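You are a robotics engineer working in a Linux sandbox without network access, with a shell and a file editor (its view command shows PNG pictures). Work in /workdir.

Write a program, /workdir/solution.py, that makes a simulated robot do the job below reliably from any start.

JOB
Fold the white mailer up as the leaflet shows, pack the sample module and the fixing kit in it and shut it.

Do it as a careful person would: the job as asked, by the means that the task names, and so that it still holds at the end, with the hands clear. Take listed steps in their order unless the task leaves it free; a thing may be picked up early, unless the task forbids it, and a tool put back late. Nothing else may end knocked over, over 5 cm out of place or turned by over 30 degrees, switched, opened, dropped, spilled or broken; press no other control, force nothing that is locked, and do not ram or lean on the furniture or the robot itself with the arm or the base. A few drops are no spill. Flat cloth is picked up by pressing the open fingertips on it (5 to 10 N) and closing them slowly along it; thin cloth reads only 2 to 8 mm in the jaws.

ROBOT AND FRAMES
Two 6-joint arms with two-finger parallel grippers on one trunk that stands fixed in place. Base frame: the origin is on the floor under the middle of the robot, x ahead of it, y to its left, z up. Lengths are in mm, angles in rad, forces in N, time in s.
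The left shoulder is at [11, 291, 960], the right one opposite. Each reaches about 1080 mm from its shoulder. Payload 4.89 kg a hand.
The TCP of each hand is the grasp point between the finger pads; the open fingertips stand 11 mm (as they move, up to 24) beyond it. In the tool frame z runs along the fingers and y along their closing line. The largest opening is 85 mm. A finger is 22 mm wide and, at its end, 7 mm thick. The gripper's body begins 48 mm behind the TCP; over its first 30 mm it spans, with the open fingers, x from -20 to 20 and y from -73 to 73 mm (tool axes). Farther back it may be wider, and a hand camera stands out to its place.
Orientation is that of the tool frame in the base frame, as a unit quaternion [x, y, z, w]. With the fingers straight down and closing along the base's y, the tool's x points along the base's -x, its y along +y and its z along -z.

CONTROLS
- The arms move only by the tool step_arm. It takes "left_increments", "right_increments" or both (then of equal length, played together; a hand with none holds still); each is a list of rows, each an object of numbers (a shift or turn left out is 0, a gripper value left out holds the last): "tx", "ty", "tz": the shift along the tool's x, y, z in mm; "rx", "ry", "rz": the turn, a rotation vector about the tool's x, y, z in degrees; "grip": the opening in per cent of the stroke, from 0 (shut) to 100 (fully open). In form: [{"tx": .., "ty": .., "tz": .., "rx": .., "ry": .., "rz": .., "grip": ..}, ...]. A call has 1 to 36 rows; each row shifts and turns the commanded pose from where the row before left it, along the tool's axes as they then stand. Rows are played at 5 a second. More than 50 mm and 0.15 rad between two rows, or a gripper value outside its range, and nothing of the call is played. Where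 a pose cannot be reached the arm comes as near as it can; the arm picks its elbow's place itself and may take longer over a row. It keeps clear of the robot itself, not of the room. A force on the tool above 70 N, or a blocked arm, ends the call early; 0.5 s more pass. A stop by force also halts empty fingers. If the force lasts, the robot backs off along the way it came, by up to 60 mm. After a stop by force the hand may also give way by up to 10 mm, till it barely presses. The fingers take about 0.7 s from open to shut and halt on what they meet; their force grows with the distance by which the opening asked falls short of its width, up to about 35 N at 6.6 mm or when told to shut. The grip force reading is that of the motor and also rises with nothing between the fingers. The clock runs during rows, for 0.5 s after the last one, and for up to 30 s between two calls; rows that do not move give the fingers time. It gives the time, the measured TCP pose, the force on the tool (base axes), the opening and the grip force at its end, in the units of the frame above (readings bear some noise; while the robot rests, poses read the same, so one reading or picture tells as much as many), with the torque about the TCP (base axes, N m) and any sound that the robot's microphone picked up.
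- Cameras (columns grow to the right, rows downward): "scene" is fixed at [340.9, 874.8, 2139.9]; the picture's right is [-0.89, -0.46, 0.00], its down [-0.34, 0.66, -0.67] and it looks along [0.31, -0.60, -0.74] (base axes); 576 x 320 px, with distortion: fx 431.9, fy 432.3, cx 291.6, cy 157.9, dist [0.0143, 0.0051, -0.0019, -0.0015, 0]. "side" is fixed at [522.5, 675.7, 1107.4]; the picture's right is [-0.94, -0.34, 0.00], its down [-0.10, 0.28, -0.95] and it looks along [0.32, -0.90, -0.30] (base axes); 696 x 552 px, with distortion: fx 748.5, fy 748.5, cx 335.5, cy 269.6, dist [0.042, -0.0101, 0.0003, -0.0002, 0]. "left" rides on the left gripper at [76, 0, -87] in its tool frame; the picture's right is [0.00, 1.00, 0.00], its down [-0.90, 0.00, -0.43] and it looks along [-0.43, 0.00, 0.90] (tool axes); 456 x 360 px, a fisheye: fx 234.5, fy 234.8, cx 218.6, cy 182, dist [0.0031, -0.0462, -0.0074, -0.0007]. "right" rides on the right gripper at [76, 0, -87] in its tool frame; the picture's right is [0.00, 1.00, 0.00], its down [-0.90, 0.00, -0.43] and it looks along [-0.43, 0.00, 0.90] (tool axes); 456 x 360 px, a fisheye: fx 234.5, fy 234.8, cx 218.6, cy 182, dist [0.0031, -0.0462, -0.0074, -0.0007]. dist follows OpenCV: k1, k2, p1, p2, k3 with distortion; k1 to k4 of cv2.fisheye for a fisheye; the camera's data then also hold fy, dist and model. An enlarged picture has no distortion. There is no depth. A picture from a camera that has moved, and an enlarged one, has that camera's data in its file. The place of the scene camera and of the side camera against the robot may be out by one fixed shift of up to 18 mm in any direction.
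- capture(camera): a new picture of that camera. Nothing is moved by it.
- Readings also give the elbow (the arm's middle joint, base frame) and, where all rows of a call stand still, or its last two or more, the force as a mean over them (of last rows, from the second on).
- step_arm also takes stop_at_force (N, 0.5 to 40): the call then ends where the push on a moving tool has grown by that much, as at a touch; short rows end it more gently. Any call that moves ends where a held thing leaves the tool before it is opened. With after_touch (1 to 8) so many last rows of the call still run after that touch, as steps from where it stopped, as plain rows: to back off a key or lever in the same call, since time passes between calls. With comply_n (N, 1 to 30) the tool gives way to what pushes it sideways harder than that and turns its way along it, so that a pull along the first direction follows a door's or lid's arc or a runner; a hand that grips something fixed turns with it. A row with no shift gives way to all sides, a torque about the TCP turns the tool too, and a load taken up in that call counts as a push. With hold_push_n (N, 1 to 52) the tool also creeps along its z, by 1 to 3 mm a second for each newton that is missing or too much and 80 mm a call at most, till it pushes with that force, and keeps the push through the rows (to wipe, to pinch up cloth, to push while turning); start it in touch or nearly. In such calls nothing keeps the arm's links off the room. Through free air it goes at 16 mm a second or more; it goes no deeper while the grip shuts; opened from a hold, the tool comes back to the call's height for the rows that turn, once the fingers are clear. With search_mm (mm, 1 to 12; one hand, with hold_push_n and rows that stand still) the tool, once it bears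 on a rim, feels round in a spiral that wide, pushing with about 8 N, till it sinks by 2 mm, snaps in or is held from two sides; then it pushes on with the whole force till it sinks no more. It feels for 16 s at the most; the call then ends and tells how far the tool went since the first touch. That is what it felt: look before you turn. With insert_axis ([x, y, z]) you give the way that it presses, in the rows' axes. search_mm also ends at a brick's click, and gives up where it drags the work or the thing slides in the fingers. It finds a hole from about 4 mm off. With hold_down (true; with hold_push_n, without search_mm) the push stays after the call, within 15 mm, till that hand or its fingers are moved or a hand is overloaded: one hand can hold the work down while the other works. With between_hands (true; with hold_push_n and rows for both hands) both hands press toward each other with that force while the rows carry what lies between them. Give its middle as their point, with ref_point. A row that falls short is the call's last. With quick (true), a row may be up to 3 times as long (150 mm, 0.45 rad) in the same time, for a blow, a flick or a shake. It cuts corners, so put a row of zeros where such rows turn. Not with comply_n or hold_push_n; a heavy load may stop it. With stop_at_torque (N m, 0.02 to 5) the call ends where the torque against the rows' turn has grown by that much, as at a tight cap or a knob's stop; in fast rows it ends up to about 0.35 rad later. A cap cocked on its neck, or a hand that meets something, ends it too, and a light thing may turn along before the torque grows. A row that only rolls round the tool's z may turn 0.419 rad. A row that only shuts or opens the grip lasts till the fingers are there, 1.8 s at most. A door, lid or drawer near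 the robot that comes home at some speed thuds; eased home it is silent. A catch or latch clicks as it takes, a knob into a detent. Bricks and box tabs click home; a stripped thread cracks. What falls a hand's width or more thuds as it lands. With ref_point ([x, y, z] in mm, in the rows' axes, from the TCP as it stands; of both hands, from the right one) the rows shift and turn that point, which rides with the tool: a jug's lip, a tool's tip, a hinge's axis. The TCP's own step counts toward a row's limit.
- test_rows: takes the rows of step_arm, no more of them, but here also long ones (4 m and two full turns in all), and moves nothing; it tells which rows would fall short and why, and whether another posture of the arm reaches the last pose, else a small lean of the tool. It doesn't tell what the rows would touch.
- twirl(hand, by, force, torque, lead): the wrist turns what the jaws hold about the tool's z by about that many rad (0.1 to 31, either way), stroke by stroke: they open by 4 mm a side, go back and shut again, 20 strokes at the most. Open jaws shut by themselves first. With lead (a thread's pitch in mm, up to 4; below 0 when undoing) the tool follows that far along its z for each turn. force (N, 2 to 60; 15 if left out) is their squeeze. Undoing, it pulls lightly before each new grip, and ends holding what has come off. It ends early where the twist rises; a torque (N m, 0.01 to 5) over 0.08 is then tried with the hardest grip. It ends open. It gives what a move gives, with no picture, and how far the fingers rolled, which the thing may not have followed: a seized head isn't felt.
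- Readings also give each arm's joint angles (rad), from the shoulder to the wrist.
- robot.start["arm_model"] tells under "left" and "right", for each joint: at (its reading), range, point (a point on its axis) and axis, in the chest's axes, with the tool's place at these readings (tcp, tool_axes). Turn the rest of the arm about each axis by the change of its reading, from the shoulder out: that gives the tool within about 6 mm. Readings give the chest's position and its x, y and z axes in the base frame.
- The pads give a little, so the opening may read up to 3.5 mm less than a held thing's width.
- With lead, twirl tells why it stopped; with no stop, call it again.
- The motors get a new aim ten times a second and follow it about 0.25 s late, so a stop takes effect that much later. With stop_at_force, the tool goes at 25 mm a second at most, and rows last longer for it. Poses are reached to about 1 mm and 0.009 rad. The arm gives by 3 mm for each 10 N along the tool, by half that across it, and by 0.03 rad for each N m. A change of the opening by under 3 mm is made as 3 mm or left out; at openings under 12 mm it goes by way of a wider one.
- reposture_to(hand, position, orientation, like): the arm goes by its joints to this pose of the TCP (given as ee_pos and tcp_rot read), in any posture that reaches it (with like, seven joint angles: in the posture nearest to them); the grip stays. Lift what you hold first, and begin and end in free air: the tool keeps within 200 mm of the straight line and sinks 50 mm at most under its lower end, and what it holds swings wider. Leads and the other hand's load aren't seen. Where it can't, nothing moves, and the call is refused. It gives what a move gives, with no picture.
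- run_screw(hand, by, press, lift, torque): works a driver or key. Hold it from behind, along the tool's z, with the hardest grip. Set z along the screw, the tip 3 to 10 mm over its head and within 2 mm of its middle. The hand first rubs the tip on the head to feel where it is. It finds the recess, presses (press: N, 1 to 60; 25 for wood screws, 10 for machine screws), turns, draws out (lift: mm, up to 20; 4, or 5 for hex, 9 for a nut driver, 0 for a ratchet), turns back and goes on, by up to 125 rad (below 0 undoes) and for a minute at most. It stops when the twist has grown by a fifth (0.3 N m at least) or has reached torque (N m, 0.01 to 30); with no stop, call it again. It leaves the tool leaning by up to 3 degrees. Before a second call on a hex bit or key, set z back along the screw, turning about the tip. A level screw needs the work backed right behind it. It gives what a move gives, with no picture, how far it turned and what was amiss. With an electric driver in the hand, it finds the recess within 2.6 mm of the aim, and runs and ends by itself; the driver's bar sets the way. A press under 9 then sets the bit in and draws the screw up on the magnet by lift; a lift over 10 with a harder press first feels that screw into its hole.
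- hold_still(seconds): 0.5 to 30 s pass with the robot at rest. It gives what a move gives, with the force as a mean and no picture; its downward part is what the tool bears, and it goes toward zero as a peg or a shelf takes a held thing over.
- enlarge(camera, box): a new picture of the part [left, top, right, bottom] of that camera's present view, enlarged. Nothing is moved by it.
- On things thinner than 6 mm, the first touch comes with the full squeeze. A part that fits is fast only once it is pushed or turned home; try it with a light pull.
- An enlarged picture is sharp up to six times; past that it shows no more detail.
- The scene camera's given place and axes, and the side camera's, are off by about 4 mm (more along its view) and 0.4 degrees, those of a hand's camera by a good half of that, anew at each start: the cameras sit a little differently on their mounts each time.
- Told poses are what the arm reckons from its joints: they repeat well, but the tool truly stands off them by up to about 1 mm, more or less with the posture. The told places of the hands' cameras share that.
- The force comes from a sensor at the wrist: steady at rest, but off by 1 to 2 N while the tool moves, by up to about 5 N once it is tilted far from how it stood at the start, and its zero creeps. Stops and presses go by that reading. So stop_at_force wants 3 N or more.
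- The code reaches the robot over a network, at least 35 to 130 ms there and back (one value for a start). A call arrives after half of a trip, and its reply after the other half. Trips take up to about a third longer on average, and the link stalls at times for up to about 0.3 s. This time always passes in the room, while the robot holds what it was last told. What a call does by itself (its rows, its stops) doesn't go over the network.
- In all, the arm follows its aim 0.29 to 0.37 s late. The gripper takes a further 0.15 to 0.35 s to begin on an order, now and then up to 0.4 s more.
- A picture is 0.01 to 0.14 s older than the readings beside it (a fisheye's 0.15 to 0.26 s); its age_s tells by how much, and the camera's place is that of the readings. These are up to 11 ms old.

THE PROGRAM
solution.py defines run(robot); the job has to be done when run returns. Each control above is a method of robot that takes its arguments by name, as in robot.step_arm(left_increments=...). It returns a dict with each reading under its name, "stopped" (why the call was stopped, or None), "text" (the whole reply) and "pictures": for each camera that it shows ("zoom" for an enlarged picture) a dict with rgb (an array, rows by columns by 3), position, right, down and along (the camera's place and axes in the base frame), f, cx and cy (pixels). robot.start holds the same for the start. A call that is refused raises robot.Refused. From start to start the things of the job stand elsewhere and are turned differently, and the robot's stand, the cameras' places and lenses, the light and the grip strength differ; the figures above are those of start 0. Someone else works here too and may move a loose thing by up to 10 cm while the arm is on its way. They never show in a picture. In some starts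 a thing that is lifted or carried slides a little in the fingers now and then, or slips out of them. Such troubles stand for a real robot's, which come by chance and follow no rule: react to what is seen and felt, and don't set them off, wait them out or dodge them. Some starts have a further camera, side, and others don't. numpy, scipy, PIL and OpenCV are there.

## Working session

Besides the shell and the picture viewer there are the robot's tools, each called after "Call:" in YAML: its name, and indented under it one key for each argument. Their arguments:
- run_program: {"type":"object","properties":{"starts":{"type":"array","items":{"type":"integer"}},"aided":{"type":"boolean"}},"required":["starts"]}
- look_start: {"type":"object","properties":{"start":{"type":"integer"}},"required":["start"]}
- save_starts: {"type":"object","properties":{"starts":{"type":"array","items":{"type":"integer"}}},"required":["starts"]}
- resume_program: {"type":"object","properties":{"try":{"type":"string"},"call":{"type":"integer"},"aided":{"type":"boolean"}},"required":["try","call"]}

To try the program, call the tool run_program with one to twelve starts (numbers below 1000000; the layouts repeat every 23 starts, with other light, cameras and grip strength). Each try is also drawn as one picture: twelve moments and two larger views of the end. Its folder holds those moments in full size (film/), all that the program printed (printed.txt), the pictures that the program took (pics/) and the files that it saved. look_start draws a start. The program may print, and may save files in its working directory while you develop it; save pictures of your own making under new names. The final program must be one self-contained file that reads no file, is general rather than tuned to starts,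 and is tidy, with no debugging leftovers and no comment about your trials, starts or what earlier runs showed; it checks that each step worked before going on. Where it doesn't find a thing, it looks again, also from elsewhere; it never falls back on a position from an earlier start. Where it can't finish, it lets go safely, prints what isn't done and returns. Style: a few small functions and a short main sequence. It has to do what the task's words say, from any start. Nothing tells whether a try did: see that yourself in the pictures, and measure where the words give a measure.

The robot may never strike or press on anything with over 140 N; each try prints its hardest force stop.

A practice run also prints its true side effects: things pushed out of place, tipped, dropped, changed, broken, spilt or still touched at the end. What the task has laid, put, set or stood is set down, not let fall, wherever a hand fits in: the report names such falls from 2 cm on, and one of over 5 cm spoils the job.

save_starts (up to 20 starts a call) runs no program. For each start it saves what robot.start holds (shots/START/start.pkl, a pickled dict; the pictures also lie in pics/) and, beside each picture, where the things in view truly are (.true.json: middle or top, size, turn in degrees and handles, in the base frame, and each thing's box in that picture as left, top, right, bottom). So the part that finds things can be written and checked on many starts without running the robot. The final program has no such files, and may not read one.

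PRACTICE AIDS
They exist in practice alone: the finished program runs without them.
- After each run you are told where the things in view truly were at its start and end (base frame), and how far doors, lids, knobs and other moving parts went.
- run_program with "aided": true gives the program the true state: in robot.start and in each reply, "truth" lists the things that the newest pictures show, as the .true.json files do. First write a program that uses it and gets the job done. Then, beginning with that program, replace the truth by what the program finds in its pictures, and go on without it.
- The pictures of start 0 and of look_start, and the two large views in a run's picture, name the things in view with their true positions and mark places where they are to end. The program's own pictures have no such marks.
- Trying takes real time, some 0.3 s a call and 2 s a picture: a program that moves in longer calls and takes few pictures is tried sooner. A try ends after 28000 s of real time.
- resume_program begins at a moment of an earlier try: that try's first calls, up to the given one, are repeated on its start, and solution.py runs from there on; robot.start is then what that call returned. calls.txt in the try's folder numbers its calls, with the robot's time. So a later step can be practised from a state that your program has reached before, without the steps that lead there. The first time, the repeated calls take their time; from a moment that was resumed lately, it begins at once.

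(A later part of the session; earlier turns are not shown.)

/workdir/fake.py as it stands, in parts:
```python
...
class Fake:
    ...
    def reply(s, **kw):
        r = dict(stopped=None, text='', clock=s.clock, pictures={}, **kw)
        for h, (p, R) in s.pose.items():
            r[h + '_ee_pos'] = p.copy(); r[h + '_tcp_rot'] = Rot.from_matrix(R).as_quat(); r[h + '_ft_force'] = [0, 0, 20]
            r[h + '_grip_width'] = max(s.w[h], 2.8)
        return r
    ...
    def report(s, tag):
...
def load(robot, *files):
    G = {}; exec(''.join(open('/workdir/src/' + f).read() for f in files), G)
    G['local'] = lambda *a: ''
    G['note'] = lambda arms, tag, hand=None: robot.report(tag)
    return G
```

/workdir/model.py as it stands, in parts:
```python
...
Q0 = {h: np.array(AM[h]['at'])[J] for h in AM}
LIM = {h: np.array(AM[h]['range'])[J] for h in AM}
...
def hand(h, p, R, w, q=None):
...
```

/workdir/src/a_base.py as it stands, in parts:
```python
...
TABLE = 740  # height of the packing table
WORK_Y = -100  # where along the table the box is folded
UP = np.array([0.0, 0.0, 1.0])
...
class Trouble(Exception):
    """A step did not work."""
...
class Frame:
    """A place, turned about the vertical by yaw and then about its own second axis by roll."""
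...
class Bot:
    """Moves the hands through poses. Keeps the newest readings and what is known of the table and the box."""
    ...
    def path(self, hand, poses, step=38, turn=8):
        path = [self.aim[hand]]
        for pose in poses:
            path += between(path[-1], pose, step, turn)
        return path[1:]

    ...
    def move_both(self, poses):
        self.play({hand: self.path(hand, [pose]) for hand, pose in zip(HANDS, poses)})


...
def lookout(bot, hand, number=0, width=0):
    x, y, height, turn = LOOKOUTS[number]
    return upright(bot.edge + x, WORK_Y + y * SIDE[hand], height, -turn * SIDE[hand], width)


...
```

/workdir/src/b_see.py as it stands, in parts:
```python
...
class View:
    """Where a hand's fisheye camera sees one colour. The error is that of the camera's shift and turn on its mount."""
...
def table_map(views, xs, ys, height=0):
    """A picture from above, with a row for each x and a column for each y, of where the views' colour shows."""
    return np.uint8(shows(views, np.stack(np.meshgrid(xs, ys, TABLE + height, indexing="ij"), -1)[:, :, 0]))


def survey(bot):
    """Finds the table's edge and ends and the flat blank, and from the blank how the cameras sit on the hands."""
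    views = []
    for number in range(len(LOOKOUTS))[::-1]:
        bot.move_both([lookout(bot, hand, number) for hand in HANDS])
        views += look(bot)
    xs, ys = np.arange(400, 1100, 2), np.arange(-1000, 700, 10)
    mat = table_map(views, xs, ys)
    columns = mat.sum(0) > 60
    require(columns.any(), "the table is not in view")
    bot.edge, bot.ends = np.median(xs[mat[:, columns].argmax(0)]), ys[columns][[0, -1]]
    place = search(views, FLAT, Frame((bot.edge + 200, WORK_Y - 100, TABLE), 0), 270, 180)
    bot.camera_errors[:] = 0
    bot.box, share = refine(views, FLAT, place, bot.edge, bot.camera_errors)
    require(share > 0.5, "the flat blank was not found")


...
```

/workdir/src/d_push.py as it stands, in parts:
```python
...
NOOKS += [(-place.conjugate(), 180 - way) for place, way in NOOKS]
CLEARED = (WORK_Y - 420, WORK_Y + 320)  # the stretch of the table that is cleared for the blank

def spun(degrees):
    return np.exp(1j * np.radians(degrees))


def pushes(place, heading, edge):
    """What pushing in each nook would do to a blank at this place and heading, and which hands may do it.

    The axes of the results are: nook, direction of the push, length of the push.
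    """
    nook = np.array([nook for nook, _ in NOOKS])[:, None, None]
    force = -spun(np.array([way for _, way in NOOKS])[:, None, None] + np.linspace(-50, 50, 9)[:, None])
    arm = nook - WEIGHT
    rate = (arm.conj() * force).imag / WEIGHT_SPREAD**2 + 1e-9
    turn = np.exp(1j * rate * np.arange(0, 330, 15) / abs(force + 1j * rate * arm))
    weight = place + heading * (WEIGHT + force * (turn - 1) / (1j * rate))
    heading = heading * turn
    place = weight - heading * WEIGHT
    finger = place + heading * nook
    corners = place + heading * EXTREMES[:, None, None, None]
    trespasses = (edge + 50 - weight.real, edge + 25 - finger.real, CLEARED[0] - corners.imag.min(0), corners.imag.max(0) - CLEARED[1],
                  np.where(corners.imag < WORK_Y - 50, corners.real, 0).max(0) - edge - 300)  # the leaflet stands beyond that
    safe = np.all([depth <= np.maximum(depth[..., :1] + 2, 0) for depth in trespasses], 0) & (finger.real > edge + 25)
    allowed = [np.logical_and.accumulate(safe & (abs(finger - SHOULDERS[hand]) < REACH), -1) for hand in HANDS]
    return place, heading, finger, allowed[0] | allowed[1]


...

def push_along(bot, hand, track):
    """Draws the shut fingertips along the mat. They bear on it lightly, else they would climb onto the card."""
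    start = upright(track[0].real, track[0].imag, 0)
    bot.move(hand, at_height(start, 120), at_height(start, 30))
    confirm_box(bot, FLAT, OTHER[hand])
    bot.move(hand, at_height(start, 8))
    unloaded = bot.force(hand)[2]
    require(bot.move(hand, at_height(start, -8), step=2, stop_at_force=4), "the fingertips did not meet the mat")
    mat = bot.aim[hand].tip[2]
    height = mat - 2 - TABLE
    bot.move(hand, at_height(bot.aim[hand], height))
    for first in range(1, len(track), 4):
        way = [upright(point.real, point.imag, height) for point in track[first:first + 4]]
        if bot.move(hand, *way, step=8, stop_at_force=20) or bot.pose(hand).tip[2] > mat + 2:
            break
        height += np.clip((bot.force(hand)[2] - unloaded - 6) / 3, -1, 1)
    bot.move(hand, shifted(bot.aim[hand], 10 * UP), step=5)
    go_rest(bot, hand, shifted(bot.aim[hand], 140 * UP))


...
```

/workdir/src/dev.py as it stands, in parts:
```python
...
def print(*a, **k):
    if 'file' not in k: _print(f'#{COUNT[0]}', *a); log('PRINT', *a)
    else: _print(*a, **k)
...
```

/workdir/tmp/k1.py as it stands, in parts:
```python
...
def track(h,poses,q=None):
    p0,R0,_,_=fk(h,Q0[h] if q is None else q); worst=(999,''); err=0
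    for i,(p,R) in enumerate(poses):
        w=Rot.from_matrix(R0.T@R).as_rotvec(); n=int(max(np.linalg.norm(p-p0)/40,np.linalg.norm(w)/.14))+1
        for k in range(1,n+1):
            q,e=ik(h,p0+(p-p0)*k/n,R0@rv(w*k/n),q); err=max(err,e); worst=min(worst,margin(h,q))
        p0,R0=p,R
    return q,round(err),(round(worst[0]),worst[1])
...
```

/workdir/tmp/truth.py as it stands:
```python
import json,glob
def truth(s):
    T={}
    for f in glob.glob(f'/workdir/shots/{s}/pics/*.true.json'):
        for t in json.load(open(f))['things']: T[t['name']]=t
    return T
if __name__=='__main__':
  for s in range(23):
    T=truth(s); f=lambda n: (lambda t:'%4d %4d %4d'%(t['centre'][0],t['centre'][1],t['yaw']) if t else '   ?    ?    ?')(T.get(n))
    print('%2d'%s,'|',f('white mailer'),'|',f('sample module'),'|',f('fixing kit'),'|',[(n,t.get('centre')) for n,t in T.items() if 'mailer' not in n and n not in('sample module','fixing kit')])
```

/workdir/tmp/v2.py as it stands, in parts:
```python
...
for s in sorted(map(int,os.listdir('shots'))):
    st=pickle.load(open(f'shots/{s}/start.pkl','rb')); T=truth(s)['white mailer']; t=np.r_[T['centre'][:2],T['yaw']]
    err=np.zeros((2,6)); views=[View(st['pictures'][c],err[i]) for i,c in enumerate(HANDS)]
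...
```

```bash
    for start, end in zip(keys, keys[1:]):
        count = int(max(abs(end[1] - start[1]) / 6, abs(end[2] - start[2]) / 16)) + 1
        poses += [behind_wall(crease, *key) for key in np.linspace(start, end, count + 1)[1:]]
    return poses


def scoop(bot, hand, crease, under, length):
    """Brings the fingertips from above round the end of an overhanging flap to the pose under it."""
    outside = shifted(under, crease.axes[:, 0] * (length + 25 - (under.tip - crease.origin) @ crease.axes[:, 0]))
    bot.move(hand, shifted(outside, 130 * UP), outside)
    require(not bot.move(hand, under, step=15, stop_at_force=15), "the fingertips did not get under the card")


def raise_back_wall(bot):
    """Lifts the lid by its overhanging corner and bends the back wall far over, so that it springs back upright."""
    slide_to_edge(bot)
    box = bot.box
    hand = edge_hand(box)
    crease, side = Frame(box.point(0, 54, 0), box.yaw + 90), SIDE[hand]
    keys = [(55 * side, -3, 205, 26), (55 * side, 45, 205, 26), (35 * side, 75, 100, 40), (10 * side, 126, 100, 88),
            (10 * side, 132, 52, 88), (10 * side, 158, 52, 88), (10 * side, 120, 52, 82), (10 * side, 70, 52, 35)]
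    hold_down(bot, OTHER[hand], box.pose((0, -30, 9.6), (0, -sin(38), cos(38)), (0, -1, 0)))
    confirm_box(bot, FLAT, hand)
    scoop(bot, hand, crease, behind_wall(crease, *keys[0]), 229)
    bot.move(hand, *sweep(crease, keys[:4]))
    let_up(bot, OTHER[hand])
    bot.move(hand, *sweep(crease, keys[3:6]))
    bot.wait(6)
    bot.move(hand, *sweep(crease, keys[5:]))
    go_rest(bot, hand, drawn_back(bot.aim[hand], 120))
    views = find_box(bot, BACK_UP)
    require(is_clear(views, bot.box, [(75 * side, v, 0) for v in (95, 110, 125)]), "the back wall does not stand")


def carry_by_lid(bot, hand, goal):
    """Takes the upright lid by its faces and sets the box down at goal."""
    box = bot.box
    frames = [Frame(box.origin + part * (goal.origin - box.origin), box.yaw + part * wrap(goal.yaw - box.yaw))
              for part in np.linspace(0, 1, 8)]
    way = [frame.pose((0, 50, 190), UP, (-SIDE[hand], 0, 0)) for frame in frames]
    opened = way[0]._replace(width=80)
    bot.move(hand, at_height(opened, 290), at_height(opened, 250))
    confirm_box(bot, BACK_UP, OTHER[hand])
    require(not bot.move(hand, opened, stop_at_force=6), "the fingers came down on the lid")
    bot.move(hand, way[0])
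    require(bot.has_card(hand), "the lid is not between the fingers")
    bot.move(hand, *[shifted(pose, 35 * UP) for pose in way])
    bot.move(hand, way[-1], step=12)
    bot.move(hand, way[-1]._replace(width=70))
    go_rest(bot, hand, at_height(bot.aim[hand], 290))
    bot.box = goal


def raise_front_wall(bot):
    """Turns the box till one end of its front wall lies over the table's edge, and bends that wall far over."""
    find_box(bot, BACK_UP)
    hand = edge_hand(bot.box)
    side = SIDE[hand]
    goal = Frame((bot.edge + 70, WORK_Y, TABLE), -90 + 25 * side)
    for _ in range(2):
        if not bot.box.near(goal, 14, 6):
            carry_by_lid(bot, hand, goal)
            find_box(bot, BACK_UP)
    box = bot.box
    require(box.near(goal, 14, 6), "the front wall does not lie over the table's edge")
    crease = Frame(box.point(0, -54, 0), box.yaw - 90)
    keys = [(-55 * side, -10, 48, 30), (-55 * side, 70, 50, 30), (-55 * side, 124, 50, 55), (-45 * side, 152, 50, 72),
            (-45 * side, 120, 50, 60), (-45 * side, 65, 50, 35)]
    hold_down(bot, OTHER[hand], box.pose((55 * side, 27, 8), (1.1 * side, -0.1, 1), (0, -1, 0)))
    confirm_box(bot, BACK_UP, hand)
    scoop(bot, hand, crease, behind_wall(crease, *keys[0]), 65)
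    bot.move(hand, *sweep(crease, keys[:4]))
    bot.wait(4)
    bot.move(hand, *sweep(crease, keys[3:]))
    bot.move(hand, drawn_back(bot.aim[hand], 60))
    let_up(bot, OTHER[hand])
    go_rest(bot, hand)
    views = find_box(bot, ENDS_UP)
    require(is_clear(views, bot.box, [(u * side, -95, 0) for u in (70, 90, 110)]), "the front wall does not stand")


# ---------------------------------------------------------------- folding the sides, while one hand has the front wall

def from_side(box, hand, tip, slope, width=0, swing=0):
    """The hand at its own side of the box, rising at slope. The first figure of tip counts outward from the middle."""
    side = -SIDE[hand]
    wrist = (side * cos(slope) * cos(swing), cos(slope) * sin(swing), sin(slope))
    return box.pose((side * tip[0], *tip[1:]), wrist, (side * sin(swing), -cos(swing), 0), width)


def beside(box, hand):
    return from_side(box, hand, (215, -60, 170), 45)


def on_side(hand, points):
    """Points of the box's frame at this hand's side."""
    return np.multiply(points, (-SIDE[hand], 1, 1))


def front_hold(box, hand, width=0, lean=15):
    """Where a hand takes the front wall by its faces, away from the other hand's side."""
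    along = np.array((0, -sin(lean), cos(lean)))
    return box.pose((-45 * SIDE[hand], -54, 1.5) + 14 * along, along - (0.2 * SIDE[hand], 0, 0), (-SIDE[hand], 0, 0), width)


def take_front_wall(bot, hand, lean=15):
    opened = drawn_back(front_hold(bot.box, hand, 60, lean), 7)
    bot.move(hand, shifted(drawn_back(opened, 80), 110 * UP), drawn_back(opened, 80), drawn_back(opened, 55))
    require(not bot.move(hand, opened, stop_at_force=8), "the fingers came down on the front wall")
    bot.move(hand, front_hold(bot.box, hand, 0, lean))
    require(bot.has_card(hand), "the front wall is not between the fingers")


def let_go(bot, then):
    """The hand that has the box opens, draws back and goes on to that pose."""
    hand, bot.holder = bot.holder, None
    bot.move(hand, drawn_back(bot.aim[hand]._replace(width=44), 3))
    bot.move(hand, drawn_back(bot.aim[hand], 90), then)


def bring_to_workplace(bot):
    """Takes the box by its front wall and sets it square before the robot."""
    find_box(bot, ENDS_UP)
    take_front_wall(bot, "left")
    bot.box = Frame((bot.edge + 115, WORK_Y, TABLE), -90)
    there = front_hold(bot.box, "left")
    bot.move("left", shifted(bot.aim["left"], 6 * UP), shifted(there, 6 * UP), there, step=20, turn=5)
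    require(bot.has_card("left"), "the front wall has slipped from the fingers")
    confirm_box(bot, ENDS_UP, "right")
    bot.holder = "left"


def hold_for(bot, hand, lean=15):
    """Has the other hand hold the front wall, so that this one is free for its own side."""
    holder = OTHER[hand]
    if bot.holder == holder:
        bot.move(holder, front_hold(bot.box, holder, 0, lean), turn=4)
    else:
        take_front_wall(bot, holder, lean)
        if bot.holder:
            let_go(bot, shifted(beside(bot.box, hand), 40 * UP))
        bot.holder = holder
    bot.move(hand, beside(bot.box, hand))


def fold_round(bot, hand, crease, end, gap, seconds=0):
    """Pushes a flap with an upright crease round onto its panel, so that it springs back square.

    The panel is at the front (end -1) or the back (end 1). The fingertips stop gap short of it.
    """
    track = [(75, -45, 0), (34, -45, 0), (34, -5, 0), (26, 15, 0), (12, 28, 3), (-5, 33, 6), (-22, 32, 9), (-30, gap + 5, 10),
             (-34, gap, 10), (-25, gap + 10, 10), (-5, 37, 6), (25, 39, 0), (75, 39, 0)]
    poses = [from_side(bot.box, hand, np.add(crease, (out, -end * inward, 0)), 32, swing=-end * swing) for out, inward, swing in track]
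    bot.move(hand, poses[0])
    bot.move(hand, *poses[1:9], *[poses[8]] * round(5 * seconds), step=12)
    bot.move(hand, *poses[9:], step=20)


def fold_ears(bot, hand):
    hold_for(bot, hand)
    for end in (-1, 1):
        fold_round(bot, hand, (95, 59 * end, 22), end, 17.5)
    bot.move(hand, from_side(bot.box, hand, (185, 70, 100), 45))
    views = look(bot, [hand])
    for end in (-1, 1):
        require(is_clear(views, bot.box, on_side(hand, [(u, 60 * end, 40) for u in (122, 128, 134)])), "an ear still sticks out")
    bot.move(hand, beside(bot.box, hand))


def leading_finger(box, hand, out, along, height, slope, width):
    """The hand with the inner face of its inner finger's tip at a place measured from the side wall's foot."""
    return from_side(box, hand, (98 + out + width / 2 * sin(slope), along, height - width / 2 * cos(slope)), slope, width)


def raise_side_wall(bot, hand):
    """The other hand tips the box, so that this one gets under its side wall and bends it up."""
    hold_for(bot, hand)
    box, holder, side = bot.box, OTHER[hand], SIDE[hand]
    tipped = Frame(box.point(3 * side, 0, 32), box.yaw, 11 * side)
    keys = [(175, 14), (112, 14), (108, 32), (96, 58), (76, 83), (50, 99), (22, 107), (-6, 108), (40, 100), (80, 75), (105, 48), (160, 55)]
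    poses = [leading_finger(box, hand, out, -15, height, 40, 0) for out, height in keys]
    bot.move(hand, shifted(poses[0], 40 * UP), poses[0])
    bot.move(holder, front_hold(tipped, holder), turn=4)
    bot.move(hand, poses[1], step=20)
    bot.move(holder, front_hold(box, holder), turn=4)
    bot.move(hand, *poses[2:8], step=14)
    bot.move(hand, *poses[8:], beside(box, hand), step=30)
    require(is_clear(look(bot, [hand]), box, on_side(hand, [(215, v, 0) for v in (-35, -20, -5)])), "the side wall has not risen")


def right_back_wall(bot, hand):
    """Pushes the lid forward by its wing, so that the back wall stands as upright as it will."""
    track = [(195, 40, 150), (195, 150, 115), (112, 150, 115), (112, 45, 120), (112, 85, 120), (195, 85, 140)]
    poses = [from_side(bot.box, hand, tip, 30) for tip in track]
    bot.move(hand, *poses[:3])
    bot.move(hand, poses[3], step=18)
    bot.move(hand, *poses[4:], beside(bot.box, hand))


def roll_side_wall(bot, hand):
    """Rolls the inner wall over the ears, pinches it to the outer wall and presses its tabs into their slots."""
    hold_for(bot, hand, lean=0)
    box = bot.box
    if hand == "right":
        right_back_wall(bot, hand)
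    lift = [(150, -15, 55, 40, 0), (100, -15, 55, 40, 0), (75, -15, 82, 40, 0), (50, -15, 98, 40, 24), (25, -15, 107, 40, 48)]
    over = [(5, -10, 110, 45, 48), (-18, -5, 105, 55, 48), (-36, -5, 92, 65, 48)]
    down = [(-43, -5, 72, 75, 48), (-44, -5, 55, 85, 48), (-43, -5, 36, 90, 48)]
    lift, over, down = ([leading_finger(box, hand, *key) for key in keys] for keys in (lift, over, down))
    bot.move(hand, lift[0])
    bot.move(hand, *lift[1:], step=14)
    bot.move(hand, *over, step=10)
    bot.move(hand, *down, step=8)
    bot.move(hand, leading_finger(box, hand, -28, -5, 15, 90, 31), step=4)
    bot.move(hand, leading_finger(box, hand, -14, -5, 19, 90, 17), step=3)
    bot.move(hand, from_side(box, hand, (95, -5, 22), 90, 12), step=1)
    bot.move(hand, from_side(box, hand, (95, -5, 20), 90, 8.5))
    bot.move(hand, from_side(box, hand, (93, -5, 22), 90, 30))
    ridge = from_side(box, hand, (93, -5, 70), 90)
    bot.move(hand, at_height(bot.aim[hand], 95))
    bot.move(hand, at_height(ridge, 95))
    require(not bot.move(hand, at_height(ridge, 72), stop_at_force=10), "the inner wall has not stayed down")
    bot.play({hand: [ridge] * 20}, hold_push_n=22)
    bot.move(hand, at_height(ridge, 150))
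    require(bot.clicked, "the side wall's tabs did not click home")
    bot.clicked = False
E
cat > src/f_pack.py <<'E'


# ---------------------------------------------------------------- moving the contents

# level: the height at which it lies in the box; aside: where it waits, from the table's edge and from the work
Item = namedtuple("Item", "name hand colour size level aside")
MODULE = Item("sample module", "left", "orange", (142, 54, 24), 2.8, (220, 370))
KIT = Item("fixing kit", "right", "blue", (80, 38, 18), 26.8, (190, -500))


def spot_item(bot, item):
    """Roughly where the item's colour shows on the table, from one lookout after the other."""
    xs, ys = np.arange(bot.edge, bot.edge + 600, 4), np.arange(*bot.ends, 4)
    for number in range(len(LOOKOUTS)):
        bot.move_both([lookout(bot, hand, number, 85 * (hand == item.hand)) for hand in HANDS])
        seen = table_map(look(bot, HANDS, item.colour), xs, ys, item.size[2] / 2)
        if number:
            bot.move_both([lookout(bot, hand) for hand in HANDS])
        count, _, sizes, middles = cv2.connectedComponentsWithStats(seen)
        if count > 1 and sizes[1:, 4].max() > 40:
            column, row = middles[1 + sizes[1:, 4].argmax()]
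            return Frame((xs[0] + 4 * row, ys[0] + 4 * column, TABLE), 180)
    raise Trouble(f"the {item.name} was not found")


def see_item(bot, item, guess, reach, turn):
    """The item's place near the guess, as the camera of its hand sees it."""
    views, shape = look(bot, [item.hand], item.colour), block_shape(*item.size)
    place = search(views, shape, search(views, shape, guess, reach, turn), 12, 8)
    place, share = refine(views, shape, place)
    require(share > 0.45, f"the {item.name} is not where it was looked for")
    return place


def grasp(item, place):
    """The item's place, counted toward the camera's side, and the wrist's direction in it, which leans to reach far."""
    inward = SHOULDERS[item.hand] - complex(*place.origin[:2])
    if cos(place.yaw - np.angle(inward, deg=True) + 20 * SIDE[item.hand]) < 0:
        place = Frame(place.origin, place.yaw + 180)
    lean = max(abs(inward) - REACH + 15, 0) / 150 * inward / abs(inward) / spun(place.yaw)
    return place, (np.clip(lean.real, 0, 0.6), np.clip(lean.imag, -0.2, 0.2), 1)


def item_hold(item, place, wrist, spare):
    """The hand across the item near its top, opened by spare more than the item is wide."""
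    return place.pose((0, 0, item.size[2] - 10), wrist, (1, 0, 0), item.size[1] + spare)


def has_item(bot, item):
    return bot.aim[item.hand].width < item.size[1] - 3 and abs(bot.width(item.hand) - item.size[1]) < 4.5


def pick(bot, item, place):
    """Looks at the item from above till the hand is over it, and grips it. Gives its place and the wrist's direction."""
    hand = item.hand
    for _ in range(4):
        above, wrist = grasp(item, place)
        bot.move(hand, at_height(item_hold(item, above, wrist, 28), 110))
        place, wrist = grasp(item, see_item(bot, item, above, 135, 88))
        if place.near(above, 15, 12):
            break
    opened = item_hold(item, place, wrist, 28)
    bot.move(hand, shifted(opened, 25 * UP))
    require(not bot.move(hand, opened, stop_at_force=6), f"the fingers came down on the {item.name}")
    bot.move(hand, item_hold(item, place, wrist, -6))
    require(has_item(bot, item), f"the {item.name} is not between the fingers")
    return place, wrist


def set_down(bot, item, there):
    """Lowers the item till it touches, about at there, and lets go of it."""
    hand = item.hand
    require(has_item(bot, item), f"the {item.name} has slipped from the fingers")
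    bot.move(hand, shifted(there, -5 * UP), stop_at_force=4)
    require(bot.aim[hand].tip[2] < there.tip[2] + 15, f"the {item.name} met something on its way down")
    bot.move(hand, bot.aim[hand]._replace(width=item.size[1] + 8))
    bot.move(hand, shifted(bot.aim[hand], 60 * UP), step=20)
    go_rest(bot, hand, at_height(bot.aim[hand], 200))


def put_aside(bot, item):
    """Sets the item down beside the stretch of the table that the blank needs, unless it lies there."""
    aside = Frame((bot.edge + item.aside[0], WORK_Y + item.aside[1], TABLE), 180)
    place = spot_item(bot, item)
    if SIDE[item.hand] * (place.origin[1] - aside.origin[1]) < -35:
        place, wrist = pick(bot, item, place)
        there = item_hold(item, aside, wrist, -6)
        bot.move(item.hand, shifted(bot.aim[item.hand], 15 * UP), shifted(there, 15 * UP), step=25)
        set_down(bot, item, there)
        require(spot_item(bot, item).near(aside, 50, 360), f"the {item.name} does not lie where it was put")


def lean_lid_back(bot):
    """Bends the lid backward, out of the way of the hands that pack."""
    hold_for(bot, "left", lean=0)
    track = [(110, -10, 220), (50, 20, 150), (50, 70, 148), (50, 120, 120)]
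    poses = [from_side(bot.box, "left", tip, 40, swing=-45) for tip in track]
    bot.move("left", *poses[:2])
    bot.move("left", *poses[2:], *poses[-1:] * 10, step=15)
    go_rest(bot, "left", *poses[1::-1])
    let_go(bot, lookout(bot, "right"))


def pack(bot, item):
    hand = item.hand
    find_box(bot, TRAY)
    place, wrist = pick(bot, item, spot_item(bot, item))
    goal = Frame(bot.box.point(0, 0, item.level), bot.box.yaw + 90 + 90 * SIDE[hand])
    there = item_hold(item, goal, UP, -6)
    bot.move(hand, at_height(bot.aim[hand], 105), at_height(there, 105))
    confirm_box(bot, TRAY, OTHER[hand])
    bot.move(hand, at_height(there, 90))
    set_down(bot, item, there)
    require(spot_item(bot, item).near(goal, 90, 360), f"the {item.name} is not in the box")
E
cat > src/g_lid.py <<'E'


# ---------------------------------------------------------------- shutting the lid

def along_lid(angle):
    return np.array((0, -sin(angle), cos(angle)))


def lid_edge(lid):
    """The crease between the lid and the tuck flap, with the lid so many degrees forward of upright."""
    return np.array((0, 56, 66.5)) + 104.6 * along_lid(lid)


def flap_hold(box, hand, lid=0, flap=0, width=0, press=4):
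    """Where a hand takes the tuck flap by its faces, pressing the box down through the lid."""
    along, aside = along_lid(lid + flap), np.array((-SIDE[hand], 0, 0))
    tip = lid_edge(lid) - press * along_lid(lid) + 18 * along
    return box.pose(tip, along + {"left": 0.6, "right": 0.3}[hand] * aside, aside, width)


def hold_flap(bot, hand):
    """Has this hand hold the lid upright by its tuck flap."""
    if bot.holder == hand:
        return
    if bot.holder:
        let_go(bot, lookout(bot, bot.holder))
    find_box(bot, TRAY)
    opened = shifted(flap_hold(bot.box, hand, width=85), bot.box.axes @ (0, 30, -4))
    bot.move(hand, shifted(opened, 110 * UP), shifted(opened, 65 * UP))
    confirm_box(bot, TRAY, OTHER[hand])
    require(not bot.move(hand, opened, stop_at_force=6), "the fingers came down on the tuck flap")
    bot.move(hand, flap_hold(bot.box, hand, press=0), step=6)
    require(bot.has_card(hand), "the tuck flap is not between the fingers")
    bot.move(hand, flap_hold(bot.box, hand))
    bot.holder = hand


def fold_wing(bot, hand):
    hold_flap(bot, OTHER[hand])
    bot.move(hand, from_side(bot.box, hand, (215, 0, 200), 32))
    fold_round(bot, hand, (87, 56, 125), 1, 25, seconds=1)
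    go_rest(bot, hand)
    require(is_clear(look(bot, [hand]), bot.box, on_side(hand, [(u, 56, 125) for u in (120, 127, 134)])), "the wing still sticks out")


def fold_flap(bot, hand):
    """Rolls the tuck flap over, but not for good: its spring is what keeps the lid shut."""
    hold_flap(bot, hand)
    for start, end in (((0, 0), (-10, 95)), ((-10, 95), (33, 52))):
        bot.move(hand, *[flap_hold(bot.box, hand, *angles) for angles in np.linspace(start, end, 16)])
        bot.wait(2)
        require(bot.has_card(hand), "the tuck flap has slipped from the fingers")
    bot.holder = None
    bot.move(hand, flap_hold(bot.box, hand, 20, 52, 40, press=0))
    go_rest(bot, hand, drawn_back(bot.aim[hand], 90))


def astride(box, hand, back, front):
    """The hand with the inner edges of its two fingertips at these points."""
    return box.pose((back + front) / 2, np.cross((1, 0, 0), back - front), (-SIDE[hand], 0, 0), np.linalg.norm(back - front))


def on_lid(lid):
    """The point of the lid's outer face on which a fingertip presses."""
    return lid_edge(lid) - (0, 2, 0) - min(8 + lid / 2, 30) * along_lid(lid) + 1.4 * along_lid(lid - 90)


def on_flap(lid, flap):
    return lid_edge(lid) - (0, 2, 0) + 30 * along_lid(lid + flap) + 1.4 * along_lid(lid + flap - 90)


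def shut_lid(bot, hand):
    """One fingertip on the lid and one on the tuck flap bring the flap in; then the first presses the lid home."""
    find_box(bot, TRAY)
    box = bot.box
    over = astride(box, hand, np.array((0, 58, 195)), np.array((0, 0, 195)))
    tuck = [astride(box, hand, on_lid(lid), on_flap(lid, flap))
            for lid, flap in ((28, 102), (38, 109), (47, 113), (55, 114), (62, 112), (69, 108))]
    press = [astride(box, hand, on_lid(lid), on_lid(lid) - 60 * along_lid(-75)) for lid in (76, 84, 93)]
    bot.move(hand, shifted(over, 70 * UP), shifted(over, 30 * UP))
    confirm_box(bot, TRAY, OTHER[hand])
    bot.move(hand, over)
    bot.move(hand, astride(box, hand, np.array((0, 44, 158)), on_flap(20, 92)), *tuck[:2], step=10, turn=6)
    bot.move(hand, *tuck[2:4], step=8, turn=6)
    require(not bot.move(hand, *tuck[4:], *press, step=6, turn=4, stop_at_force=30), "the lid is blocked")
    bot.wait(6)
    bot.move(hand, shifted(bot.aim[hand], 15 * UP), step=4)
    go_rest(bot, hand, shifted(bot.aim[hand], 130 * UP))
    bot.wait(3)
    views = find_box(bot, TRAY)
    require(is_clear(views, bot.box, [(u, v, 78) for u in (-92, 92) for v in (-45, -35, -25)]), "the lid has not stayed shut")
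E
cat > src/h_main.py <<'E'


# ---------------------------------------------------------------- the job

STEPS = [
    ("finding the table and the blank", survey),
    ("putting the sample module aside", put_aside, MODULE),
    ("putting the fixing kit aside", put_aside, KIT),
    ("raising the back wall", raise_back_wall),
    ("raising the front wall", raise_front_wall),
    ("setting the box square", bring_to_workplace),
    ("folding the right ears in", fold_ears, "right"),
    ("folding the left ears in", fold_ears, "left"),
    ("raising the left wall", raise_side_wall, "left"),
    ("raising the right wall", raise_side_wall, "right"),
    ("locking the right wall", roll_side_wall, "right"),
    ("locking the left wall", roll_side_wall, "left"),
    ("leaning the lid back", lean_lid_back),
    ("packing the sample module", pack, MODULE),
    ("packing the fixing kit", pack, KIT),
    ("folding the right wing", fold_wing, "right"),
    ("folding the left wing", fold_wing, "left"),
    ("folding the tuck flap", fold_flap, "right"),
    ("shutting the lid", shut_lid, "right"),
]


def stand_back(bot):
    """Takes the hands out of the work, all but one that still has hold of the box."""
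    if bot.holder and not bot.has_card(bot.holder):
        bot.holder = None
    for hand in HANDS:
        if hand != bot.holder:
            try:
                withdraw(bot, hand)
            except Trouble as trouble:
                print(f"Drawing the {hand} hand back: {trouble}")


def attempt(bot, name, step, *arguments):
    """Tries a step up to three times and tells whether it worked."""
    for _ in range(3):
        try:
            step(bot, *arguments)
            return True
        except Trouble as trouble:
            print(f"Trouble with {name}: {trouble}")
            stand_back(bot)
    return False


def run(robot):
    bot = Bot(robot)
    for number, step in enumerate(STEPS):
        if not attempt(bot, *step):
            bot.holder = None
            stand_back(bot)
            print("Not done:", ", ".join(name for name, *_ in STEPS[number:]))
            return
    print("The mailer is folded, packed and shut.")
E
cat > src/dev.py <<'E'


# ---- development only
import sys, json
np.set_printoptions(precision=1, suppress=True, linewidth=160)
PARTS = dict(F='front wall', B='back wall', L='lid', T='tuck flap', lo='left outer wall', lt='left wall top', li='left inner wall', ro='right outer wall', rt='right wall top', ri='right inner wall', lfe='left front ear', rfe='right front ear', lbe='left back ear', rbe='right back ear', lw='left lid wing', rw='right lid wing')
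THINGS = dict(box='white mailer', mod='sample module', kit='fixing kit')
TRUTH = {}; COUNT = [0]; SHOWN = {}; LOG = open('log.txt', 'w'); PICS = [0]; BOT = [None]; INFRA = {'call', 'play', 'move', 'move_both', 'wait', '_logged', '<listcomp>', 'go_rest', 'look'}
def log(*a): print(*a, file=LOG, flush=True)
def _keep(bot, reply):
    for t in reply.get('truth') or []: TRUTH[t['name'].replace('white mailer ', '')] = dict(t, clock=bot.reading['clock'])
def changes():
    out = []
    for k, n in PARTS.items():
        t = TRUTH.get(n)
        if t and abs(t['now'] - SHOWN.get(k, 0)) >= 1.5: SHOWN[k] = t['now']; out.append(f"{k}={t['now']:.0f}")
    for k, n in THINGS.items():
        m = TRUTH.get(n)
        if m:
            s = np.array([*m['centre'], m['yaw'], m['tilt']])
            if abs(s - SHOWN.get(k, 0)).max() > 1.5: SHOWN[k] = s; out.append(k + '(%d,%d,%d;%d,%d)' % tuple(s))
    return ' '.join(out)
_call = Bot.call
def _logged(self, control, **kw):
    COUNT[0] += 1; BOT[0] = self
    f = sys._getframe(1)
    while f.f_code.co_name in INFRA: f = f.f_back
    try: reply = _call(self, control, **kw)
    except Trouble as e: log(f'#{COUNT[0]} REFUSED {e}'); raise
    _keep(self, reply)
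    extra = [e for e in reply['text'].split('chest axes')[-1].split('\n')[1:] if e and not e.startswith('stops so far') and 'as was asked' not in e] if 'chest axes' in reply['text'] else []
    hands = [h for h in HANDS if h + '_increments' in kw]; ch = changes()
    state = ' '.join('%s F=%d,%d,%d w=%.1f z=%.0f' % (h[0], *np.round(self.force(h)), self.width(h), self.pose(h).tip[2] - TABLE) for h in hands)
    if control == 'capture':
        PICS[0] += 1; state = 'pic ' + kw['camera']
        with open('truth.jsonl', 'a') as o: print(json.dumps(dict(call=COUNT[0], cam=kw['camera'], by=f.f_code.co_name, truth={k: {a: v[a] for a in ('centre', 'yaw', 'tilt', 'now') if a in v} for k, v in TRUTH.items()}), default=lambda a: np.asarray(a).tolist()), file=o)
    if hands or ch or extra or control == 'capture': log(f"#{COUNT[0]} {self.reading['clock']:.0f}s {f.f_code.co_name}:{f.f_lineno} {state} {ch}", ('STOP ' + reply['stopped'][:60]) if reply.get('stopped') else '', ' | '.join(extra)[:160])
    return reply
Bot.call = _logged
_refine = refine
def refine(views, shape, place, *a):
    out, share = _refine(views, shape, place, *a)
    name = {FLAT: 'FLAT', BACK_UP: 'BACK_UP', ENDS_UP: 'ENDS_UP', TRAY: 'TRAY'}.get(shape, 'item'); err = ''
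    ts = [TRUTH.get(n) for n in (('sample module', 'fixing kit') if name == 'item' else ('white mailer',))]; ts = [t for t in ts if t]
    if ts:
        t = min(ts, key=lambda t: np.linalg.norm(out.origin[:2] - t['centre'][:2])); d = wrap(out.yaw - t['yaw'])
        err = 'err %.1f,%.1f,%.1f' % (*(out.origin[:2] - t['centre'][:2]), (d + 90) % 180 - 90 if name == 'item' else d)
    log(f'   FIT {name} n={len(views)} ({out.origin[0]:.0f},{out.origin[1]:.0f};{out.yaw:.0f}) share={share:.2f} {err}')
    return out, share
_is_clear = is_clear
def is_clear(views, box, points):
    log('   CLEAR', np.max([v.depth(box.points(points)) for v in views], 0))
    return _is_clear(views, box, points)
_attempt = attempt
def attempt(bot, name, *a):
    log('STEP', name, json.dumps(dict(call=COUNT[0], edge=float(bot.edge), ends=None if bot.ends is None else list(map(float, bot.ends)), errors=bot.camera_errors.round(2).tolist(), holder=bot.holder, box=bot.box and [*bot.box.origin.round(1), round(bot.box.yaw, 2)], aim={h: [p.tip.round(2).tolist(), p.axes.round(5).tolist(), float(p.width)] for h, p in bot.aim.items()})))
    return _attempt(bot, name, *a)
_print = print
def print(*a, **k):
    if 'file' not in k: _print(f'#{COUNT[0]}', *a); log('PRINT', *a)
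    else: _print(*a, **k)
def run_steps(robot, first=0, last=99, state=None):
    bot = Bot(robot); _keep(bot, robot.start)
    if state:
        COUNT[0] = state['call']; bot.edge = state['edge']; bot.ends = np.array(state['ends']); bot.camera_errors[:] = state['errors']; bot.holder = state['holder']
        bot.box = Frame(state['box'][:3], state['box'][3])
        bot.aim = {h: Pose(np.array(t), Rotation.from_matrix(a).as_matrix(), w) for h, (t, a, w) in state['aim'].items()}
    for step in STEPS[first:last]:
        if not attempt(bot, *step):
            print('GAVE UP at', step[0]); return
    SHOWN.clear(); print('END', changes())
E
cat > mk.sh <<'E'
#!/bin/bash
# mk.sh final | mk.sh FIRST LAST [run folder to take the state from]
cd /workdir
if [ "$1" = final ]; then cat src/[a-z]_*.py > solution.py
else cat src/[a-z]_*.py src/dev.py > solution.py
python3 - "$@" <<'P'
import sys, json
first, last = int(sys.argv[1]), int(sys.argv[2]); state = None
if len(sys.argv) > 3:
    src = open('solution.py').read(); import re
    names = re.findall(r'^    \("([^"]+)", \w+', src.split('STEPS = [')[1].split('\n]')[0], re.M)
    line = [l for l in open(f'runs/{sys.argv[3]}/log.txt') if l.startswith('STEP ' + names[first] + ' {')][0]
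    state = json.loads(line[line.index('{'):]); print('resume at call', state['call'], names[first])
open('solution.py', 'a').write(f'def run(robot): run_steps(robot, {first}, {last}, {state!r})\n')
P
fi
python3 -c "import ast;ast.parse(open('solution.py').read())"
E
./mk.sh 0 99; wc -l solution.py; python3 -m pyflakes solution.py 2>&1 | head
```

```text
1089 solution.py
python3.13: No module named pyflakes
```

```bash
cd /workdir; cat > tmp/f4.py <<'E'
import sys,types,glob; sys.path[:0]=['.','tmp']
from fake import *
from truth import truth
Fake.hold_still=lambda s,seconds: s.reply()
def dry(s, first, last, edge=None, collide=True):
    T=truth(s); G={}; exec(''.join(open(f).read() for f in sorted(glob.glob('src/[a-z]_*.py'))),G); g=types.SimpleNamespace(**G)
    st=pickle.load(open(f'shots/{s}/start.pkl','rb'))
    if edge is None:
        V=[g.View(st['pictures'][h],'green',np.zeros(6)) for h in g.HANDS]; xs,ys=np.arange(400,1100,2),np.arange(-1000,700,10)
        mat=g.table_map(V,xs,ys); col=mat.sum(0)>60; edge=np.median(xs[mat[:,col].argmax(0)]); ends=ys[col][[0,-1]]
    else: ends=None
    rb=Fake(s,edge); bot=g.Bot(rb); bot.edge=edge
    if not collide:
        rb.shapes=lambda h: []
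    fr=lambda n: g.Frame((*T[n]['centre'][:2],740),T[n]['yaw'])
    bot.box=fr('white mailer'); items={g.MODULE:fr('sample module'),g.KIT:fr('fixing kit')}; out=[]
    G['find_box']=G['confirm_box']=G['look']=lambda *a:None; G['is_clear']=lambda *a:True; G['has_item']=lambda *a:True
    G['spot_item']=lambda bot,item: items[item]; G['see_item']=lambda bot,item,*a: items[item]
    def survey(bot):
        for n in range(len(g.LOOKOUTS))[::-1]: bot.move_both([g.lookout(bot,h,n) for h in g.HANDS])
    def require(c,t):
        if not c and not any(k in t for k in ('meet the mat','click','not in the box')): raise g.Trouble(t)
    G['require']=require
    def set_down(bot,item,there,f=g.set_down): f(bot,item,there); items[item]=g.Frame((*there.tip[:2],740),0)
    G['set_down']=set_down
    def push_along(bot,hand,track,f=g.push_along):
        p,h,fi,al=g.pushes(complex(*bot.box.origin[:2]),g.spun(bot.box.yaw),edge); k=np.unravel_index(np.argmin(abs(fi-track[-1])+abs(fi[...,:1]-track[1])),fi.shape)
        f(bot,hand,track); bot.box=g.Frame((p[k].real,p[k].imag,740),np.angle(h[k],deg=True)); out.append(f'{hand[0]}{len(track)}>({bot.box.origin[0]-edge:.0f},{bot.box.origin[1]:.0f};{bot.box.yaw:.0f})')
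    G['push_along']=push_along
    print(f'== {s} edge {edge:.0f} ends {ends}')
    if first>3: bot.box=g.Frame((edge+70,-100,740),-115 if s%2 else -65)
    for i,(name,step,*a) in enumerate(g.STEPS):
        if i==0: survey(bot); rb.report(name); continue
        if not first<=i<last: continue
        try: step(bot,*a)
        except g.Trouble as e: print('  TROUBLE',name,e); rb.report(name); break
        rb.report('  '+name)
    print('  ',*out,f'{rb.clock:.0f}s')
if __name__=='__main__':
    for s in map(int,sys.argv[3:]): dry(s,int(sys.argv[1]),int(sys.argv[2]),collide=False)
E
(time python3 tmp/f4.py 0 6 $(seq 0 11)) > tmp/o1.txt 2>&1 & python3 tmp/f4.py 0 6 $(seq 12 22) > tmp/o2.txt 2>&1; wait; cat tmp/o1.txt tmp/o2.txt
```

```text
== 0 edge 594 ends [-780  420]
   r5>(178,-88;-110) r22>(166,81;-168) l11>(97,-21;-176) r9>(74,-57;164) 187s
== 1 edge 592 ends [-780  400]
   r17>(90,-69;-134) l7>(118,-92;-148) r20>(79,-121;162) 158s
== 2 edge 592 ends [-790  430]
101s row360   raising the back wall joint(18, 'j3', 'r')
   r5>(159,-163;-154) r19>(80,-120;162) 150s
== 3 edge 642 ends [-830  370]
135s row505   raising the front wall joint(4, 'j3', 'l') dq(26, 'l')
   r9>(155,-348;-23) r23>(79,-151;19) 142s
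== 4 edge 592 ends [-790  430]
109s row390   raising the back wall joint(18, 'j3', 'r')
   r15>(110,-90;-142) r21>(70,-123;164) 158s
== 5 edge 594 ends [-780  420]
111s row401   raising the back wall joint(15, 'j3', 'r')
   r14>(89,-9;-146) r18>(64,-101;168) 160s
== 6 edge 642 ends [-830  380]
   r17>(69,-141;165) 124s
== 7 edge 592 ends [-880  320]
100s row366   raising the back wall joint(18, 'j3', 'r')
   r23>(139,-132;-149) r21>(83,-142;158) 149s
== 8 edge 596 ends [-830  360]
93s row341   raising the back wall joint(16, 'j3', 'r')
   r12>(144,-116;-152) r19>(81,-103;162) 142s
== 9 edge 592 ends [-830  360]
   r17>(118,-113;-146) r21>(77,-144;161) 144s
== 10 edge 594 ends [-780  410]
91s row338   raising the back wall joint(16, 'j3', 'r')
   r4>(194,-246;-163) r21>(99,-134;153) 140s
== 11 edge 594 ends [-840  380]
   r22>(141,-144;-154) r19>(79,-129;160) 146s

real	0m9.432s
user	0m8.768s
sys	0m0.283s
== 12 edge 592 ends [-830  370]
   r10>(144,-149;-153) r19>(81,-135;161) 153s
== 13 edge 594 ends [-780  450]
90s row326   raising the back wall joint(17, 'j3', 'l')
   r20>(87,-153;27) 138s
== 14 edge 596 ends [-780  410]
   r13>(55,-257;-59) r17>(72,-169;-15) r14>(66,-72;14) 176s
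== 15 edge 594 ends [-790  440]
   r14>(62,-63;-125) r23>(58,-185;173) 158s
== 16 edge 590 ends [-780  420]
103s row367   raising the back wall joint(15, 'j3', 'r')
   r17>(198,-81;175) r12>(116,-70;151) 152s
== 17 edge 594 ends [-780  420]
100s row354   raising the back wall joint(17, 'j3', 'r')
   r5>(177,-113;-161) r19>(103,-61;155) 149s
== 18 edge 594 ends [-780  430]
   r12>(115,-249;-49) r22>(68,-139;8) r6>(75,-112;19) 161s
== 19 edge 642 ends [-830  390]
   r3>(147,-110;-106) r19>(135,53;-154) l10>(98,-50;-161) r14>(69,-67;165) 174s
== 20 edge 594 ends [-780  430]
109s row390   raising the back wall joint(19, 'j3', 'r')
   r16>(142,-115;-152) r19>(78,-103;162) 158s
== 21 edge 594 ends [-880  330]
   r21>(152,-128;-156) r18>(78,-86;163) 147s
== 22 edge 592 ends [-840  380]
94s row344   raising the back wall joint(14, 'j3', 'l')
   r17>(187,-270;-2) r18>(89,-141;30) 142s
```

```bash
cd /workdir; cat > tmp/f5.py <<'E'
import sys; sys.path[:0]=['.','tmp']
from f4 import *
dry(int(sys.argv[1]),int(sys.argv[2]),99,collide=True)
E
python3 tmp/f5.py 3 0 > tmp/o1.txt 2>&1 & python3 tmp/f5.py 6 0 > tmp/o2.txt 2>&1; wait; cat tmp/o1.txt tmp/o2.txt; python3 -c "
import model as M, numpy as np
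print(np.degrees(M.LIM['left']).round(), np.degrees(M.Q0['left']).round())"
```

```text
== 3 edge 642 ends [-830  370]
94s row347   raising the back wall hands(36.7, 'block', 'block')
135s row505   raising the front wall joint(4, 'j3', 'l') dq(26, 'l') hands(38.2, 'wrist3', 'upper')
194s row714   folding the left ears in hands(24.6, 'block', 'block')
232s row847   raising the right wall hands(24.6, 'block', 'block')
264s row949   locking the right wall hands(31.0, 'block', 'coupler+')
298s row1058   locking the left wall hands(24.6, 'block', 'block')
369s row1306   folding the right wing joint(10, 'j3', 'l') dq(23, 'l')
   r9>(155,-348;-23) r23>(79,-151;19) 423s
== 6 edge 642 ends [-830  380]
74s row279   raising the back wall hands(36.7, 'block', 'block')
175s row651   folding the left ears in hands(24.6, 'block', 'block')
214s row784   raising the right wall hands(24.6, 'block', 'block')
246s row886   locking the right wall hands(31.0, 'block', 'coupler+')
279s row995   locking the left wall hands(24.6, 'block', 'block')
351s row1247   folding the right wing joint(10, 'j3', 'l') dq(23, 'l')
   r17>(69,-141;165) 406s
[[-170.  170.]
 [ -95.  112.]
 [   2.  164.]
 [ -66.  273.]
 [-170.  170.]
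 [-175.  175.]] [ 21.  19.  83. 102.  90.  21.]
```

```bash
cd /workdir; sed -i 's/^WORK_Y = -100/WORK_Y = -60/' src/a_base.py; sed -i 's/CLEARED = (WORK_Y - 420, WORK_Y + 320)/CLEARED = (WORK_Y - 460, WORK_Y + 280)/; s/corners.imag < WORK_Y - 50/corners.imag < WORK_Y - 90/' src/d_push.py; sed -i 's/(220, 370))/(220, 330))/; s/(190, -500))/(190, -540))/' src/f_pack.py; sed -i 's/Frame((bot.edge + 200, WORK_Y - 100, TABLE), 0), 270, 180)/Frame((bot.edge + 200, WORK_Y - 140, TABLE), 0), 270, 180)/' src/b_see.py; python3 tmp/f4.py 0 99 $(seq 0 22) | awk '/^==/{printf "\n%s ",$2;next}{printf "%s ",$0}' | tr -s ' ' | cut -c1-260; ./mk.sh 0 99
```

```text
0 r5>(178,-88;-110) r22>(166,81;-168) l8>(122,12;-173) r11>(80,-24;161) 467s 
1 r17>(90,-69;-134) l10>(133,-108;-156) r17>(77,-95;164) 439s 
2 r7>(152,-132;-156) r18>(78,-91;162) 433s 
3 r9>(155,-348;-23) r23>(79,-151;19) r5>(80,-130;27) 438s 
4 109s row391 raising the back wall joint(18, 'j3', 'r') r15>(110,-90;-142) r21>(70,-123;164) 439s 
5 111s row400 raising the back wall joint(15, 'j3', 'r') r14>(89,-9;-146) r18>(64,-101;168) 441s 
6 r12>(108,-203;158) r9>(96,-99;157) 418s 
7 99s row364 raising the back wall joint(18, 'j3', 'r') r23>(139,-132;-149) r20>(71,-121;162) 430s 
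8 r14>(151,-97;-158) r18>(78,-54;161) 425s 
9 98s row361 raising the back wall joint(16, 'j3', 'r') r23>(90,5;-149) r17>(64,-81;167) 429s 
10 92s row341 raising the back wall joint(13, 'j3', 'r') r4>(194,-246;-163) r23>(95,-119;148) 422s 
11 r23>(145,-135;-157) r17>(75,-97;164) 427s 
12 r12>(154,-125;-158) r18>(81,-80;160) 435s 
13 104s row377 raising the back wall joint(13, 'j3', 'l') r20>(87,-153;27) r4>(86,-139;33) 434s 
14 r12>(53,-232;-61) r23>(62,-109;0) r7>(74,-77;14) 457s 
15 TROUBLE raising the back wall the blank could not be slid to the table's edge r14>(62,-63;-125) r23>(58,-185;173) r3>(58,-192;171) r3>(54,-185;173) r4>(58,-198;168) r3>(60,-204;165) r4>(56,-177;168) r3>(57,-184;165) 159s 
16 103s row367 raising the back wall joint(18, 'j3', 'r') r17>(198,-81;175) r12>(98,-44;156) 434s 
17 100s row352 raising the back wall joint(19, 'j3', 'r') r6>(173,-108;-164) r18>(105,-57;155) 431s 
18 r12>(115,-249;-49) r16>(94,-166;-10) r13>(81,-78;18) 442s 
19 r3>(147,-110;-106) r19>(135,53;-154) l9>(103,-37;-160) r15>(72,-55;163) 455s 
20 r18>(145,-98;-157) r18>(87,-82;159) 440s 
21 r21>(152,-128;-156) r18>(78,-86;163) 429s 
22 94s row342 raising the back wall joint(14, 'j3', 'l') r17>(187,-270;-2) r18>(89,-141;30) 423s 
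```

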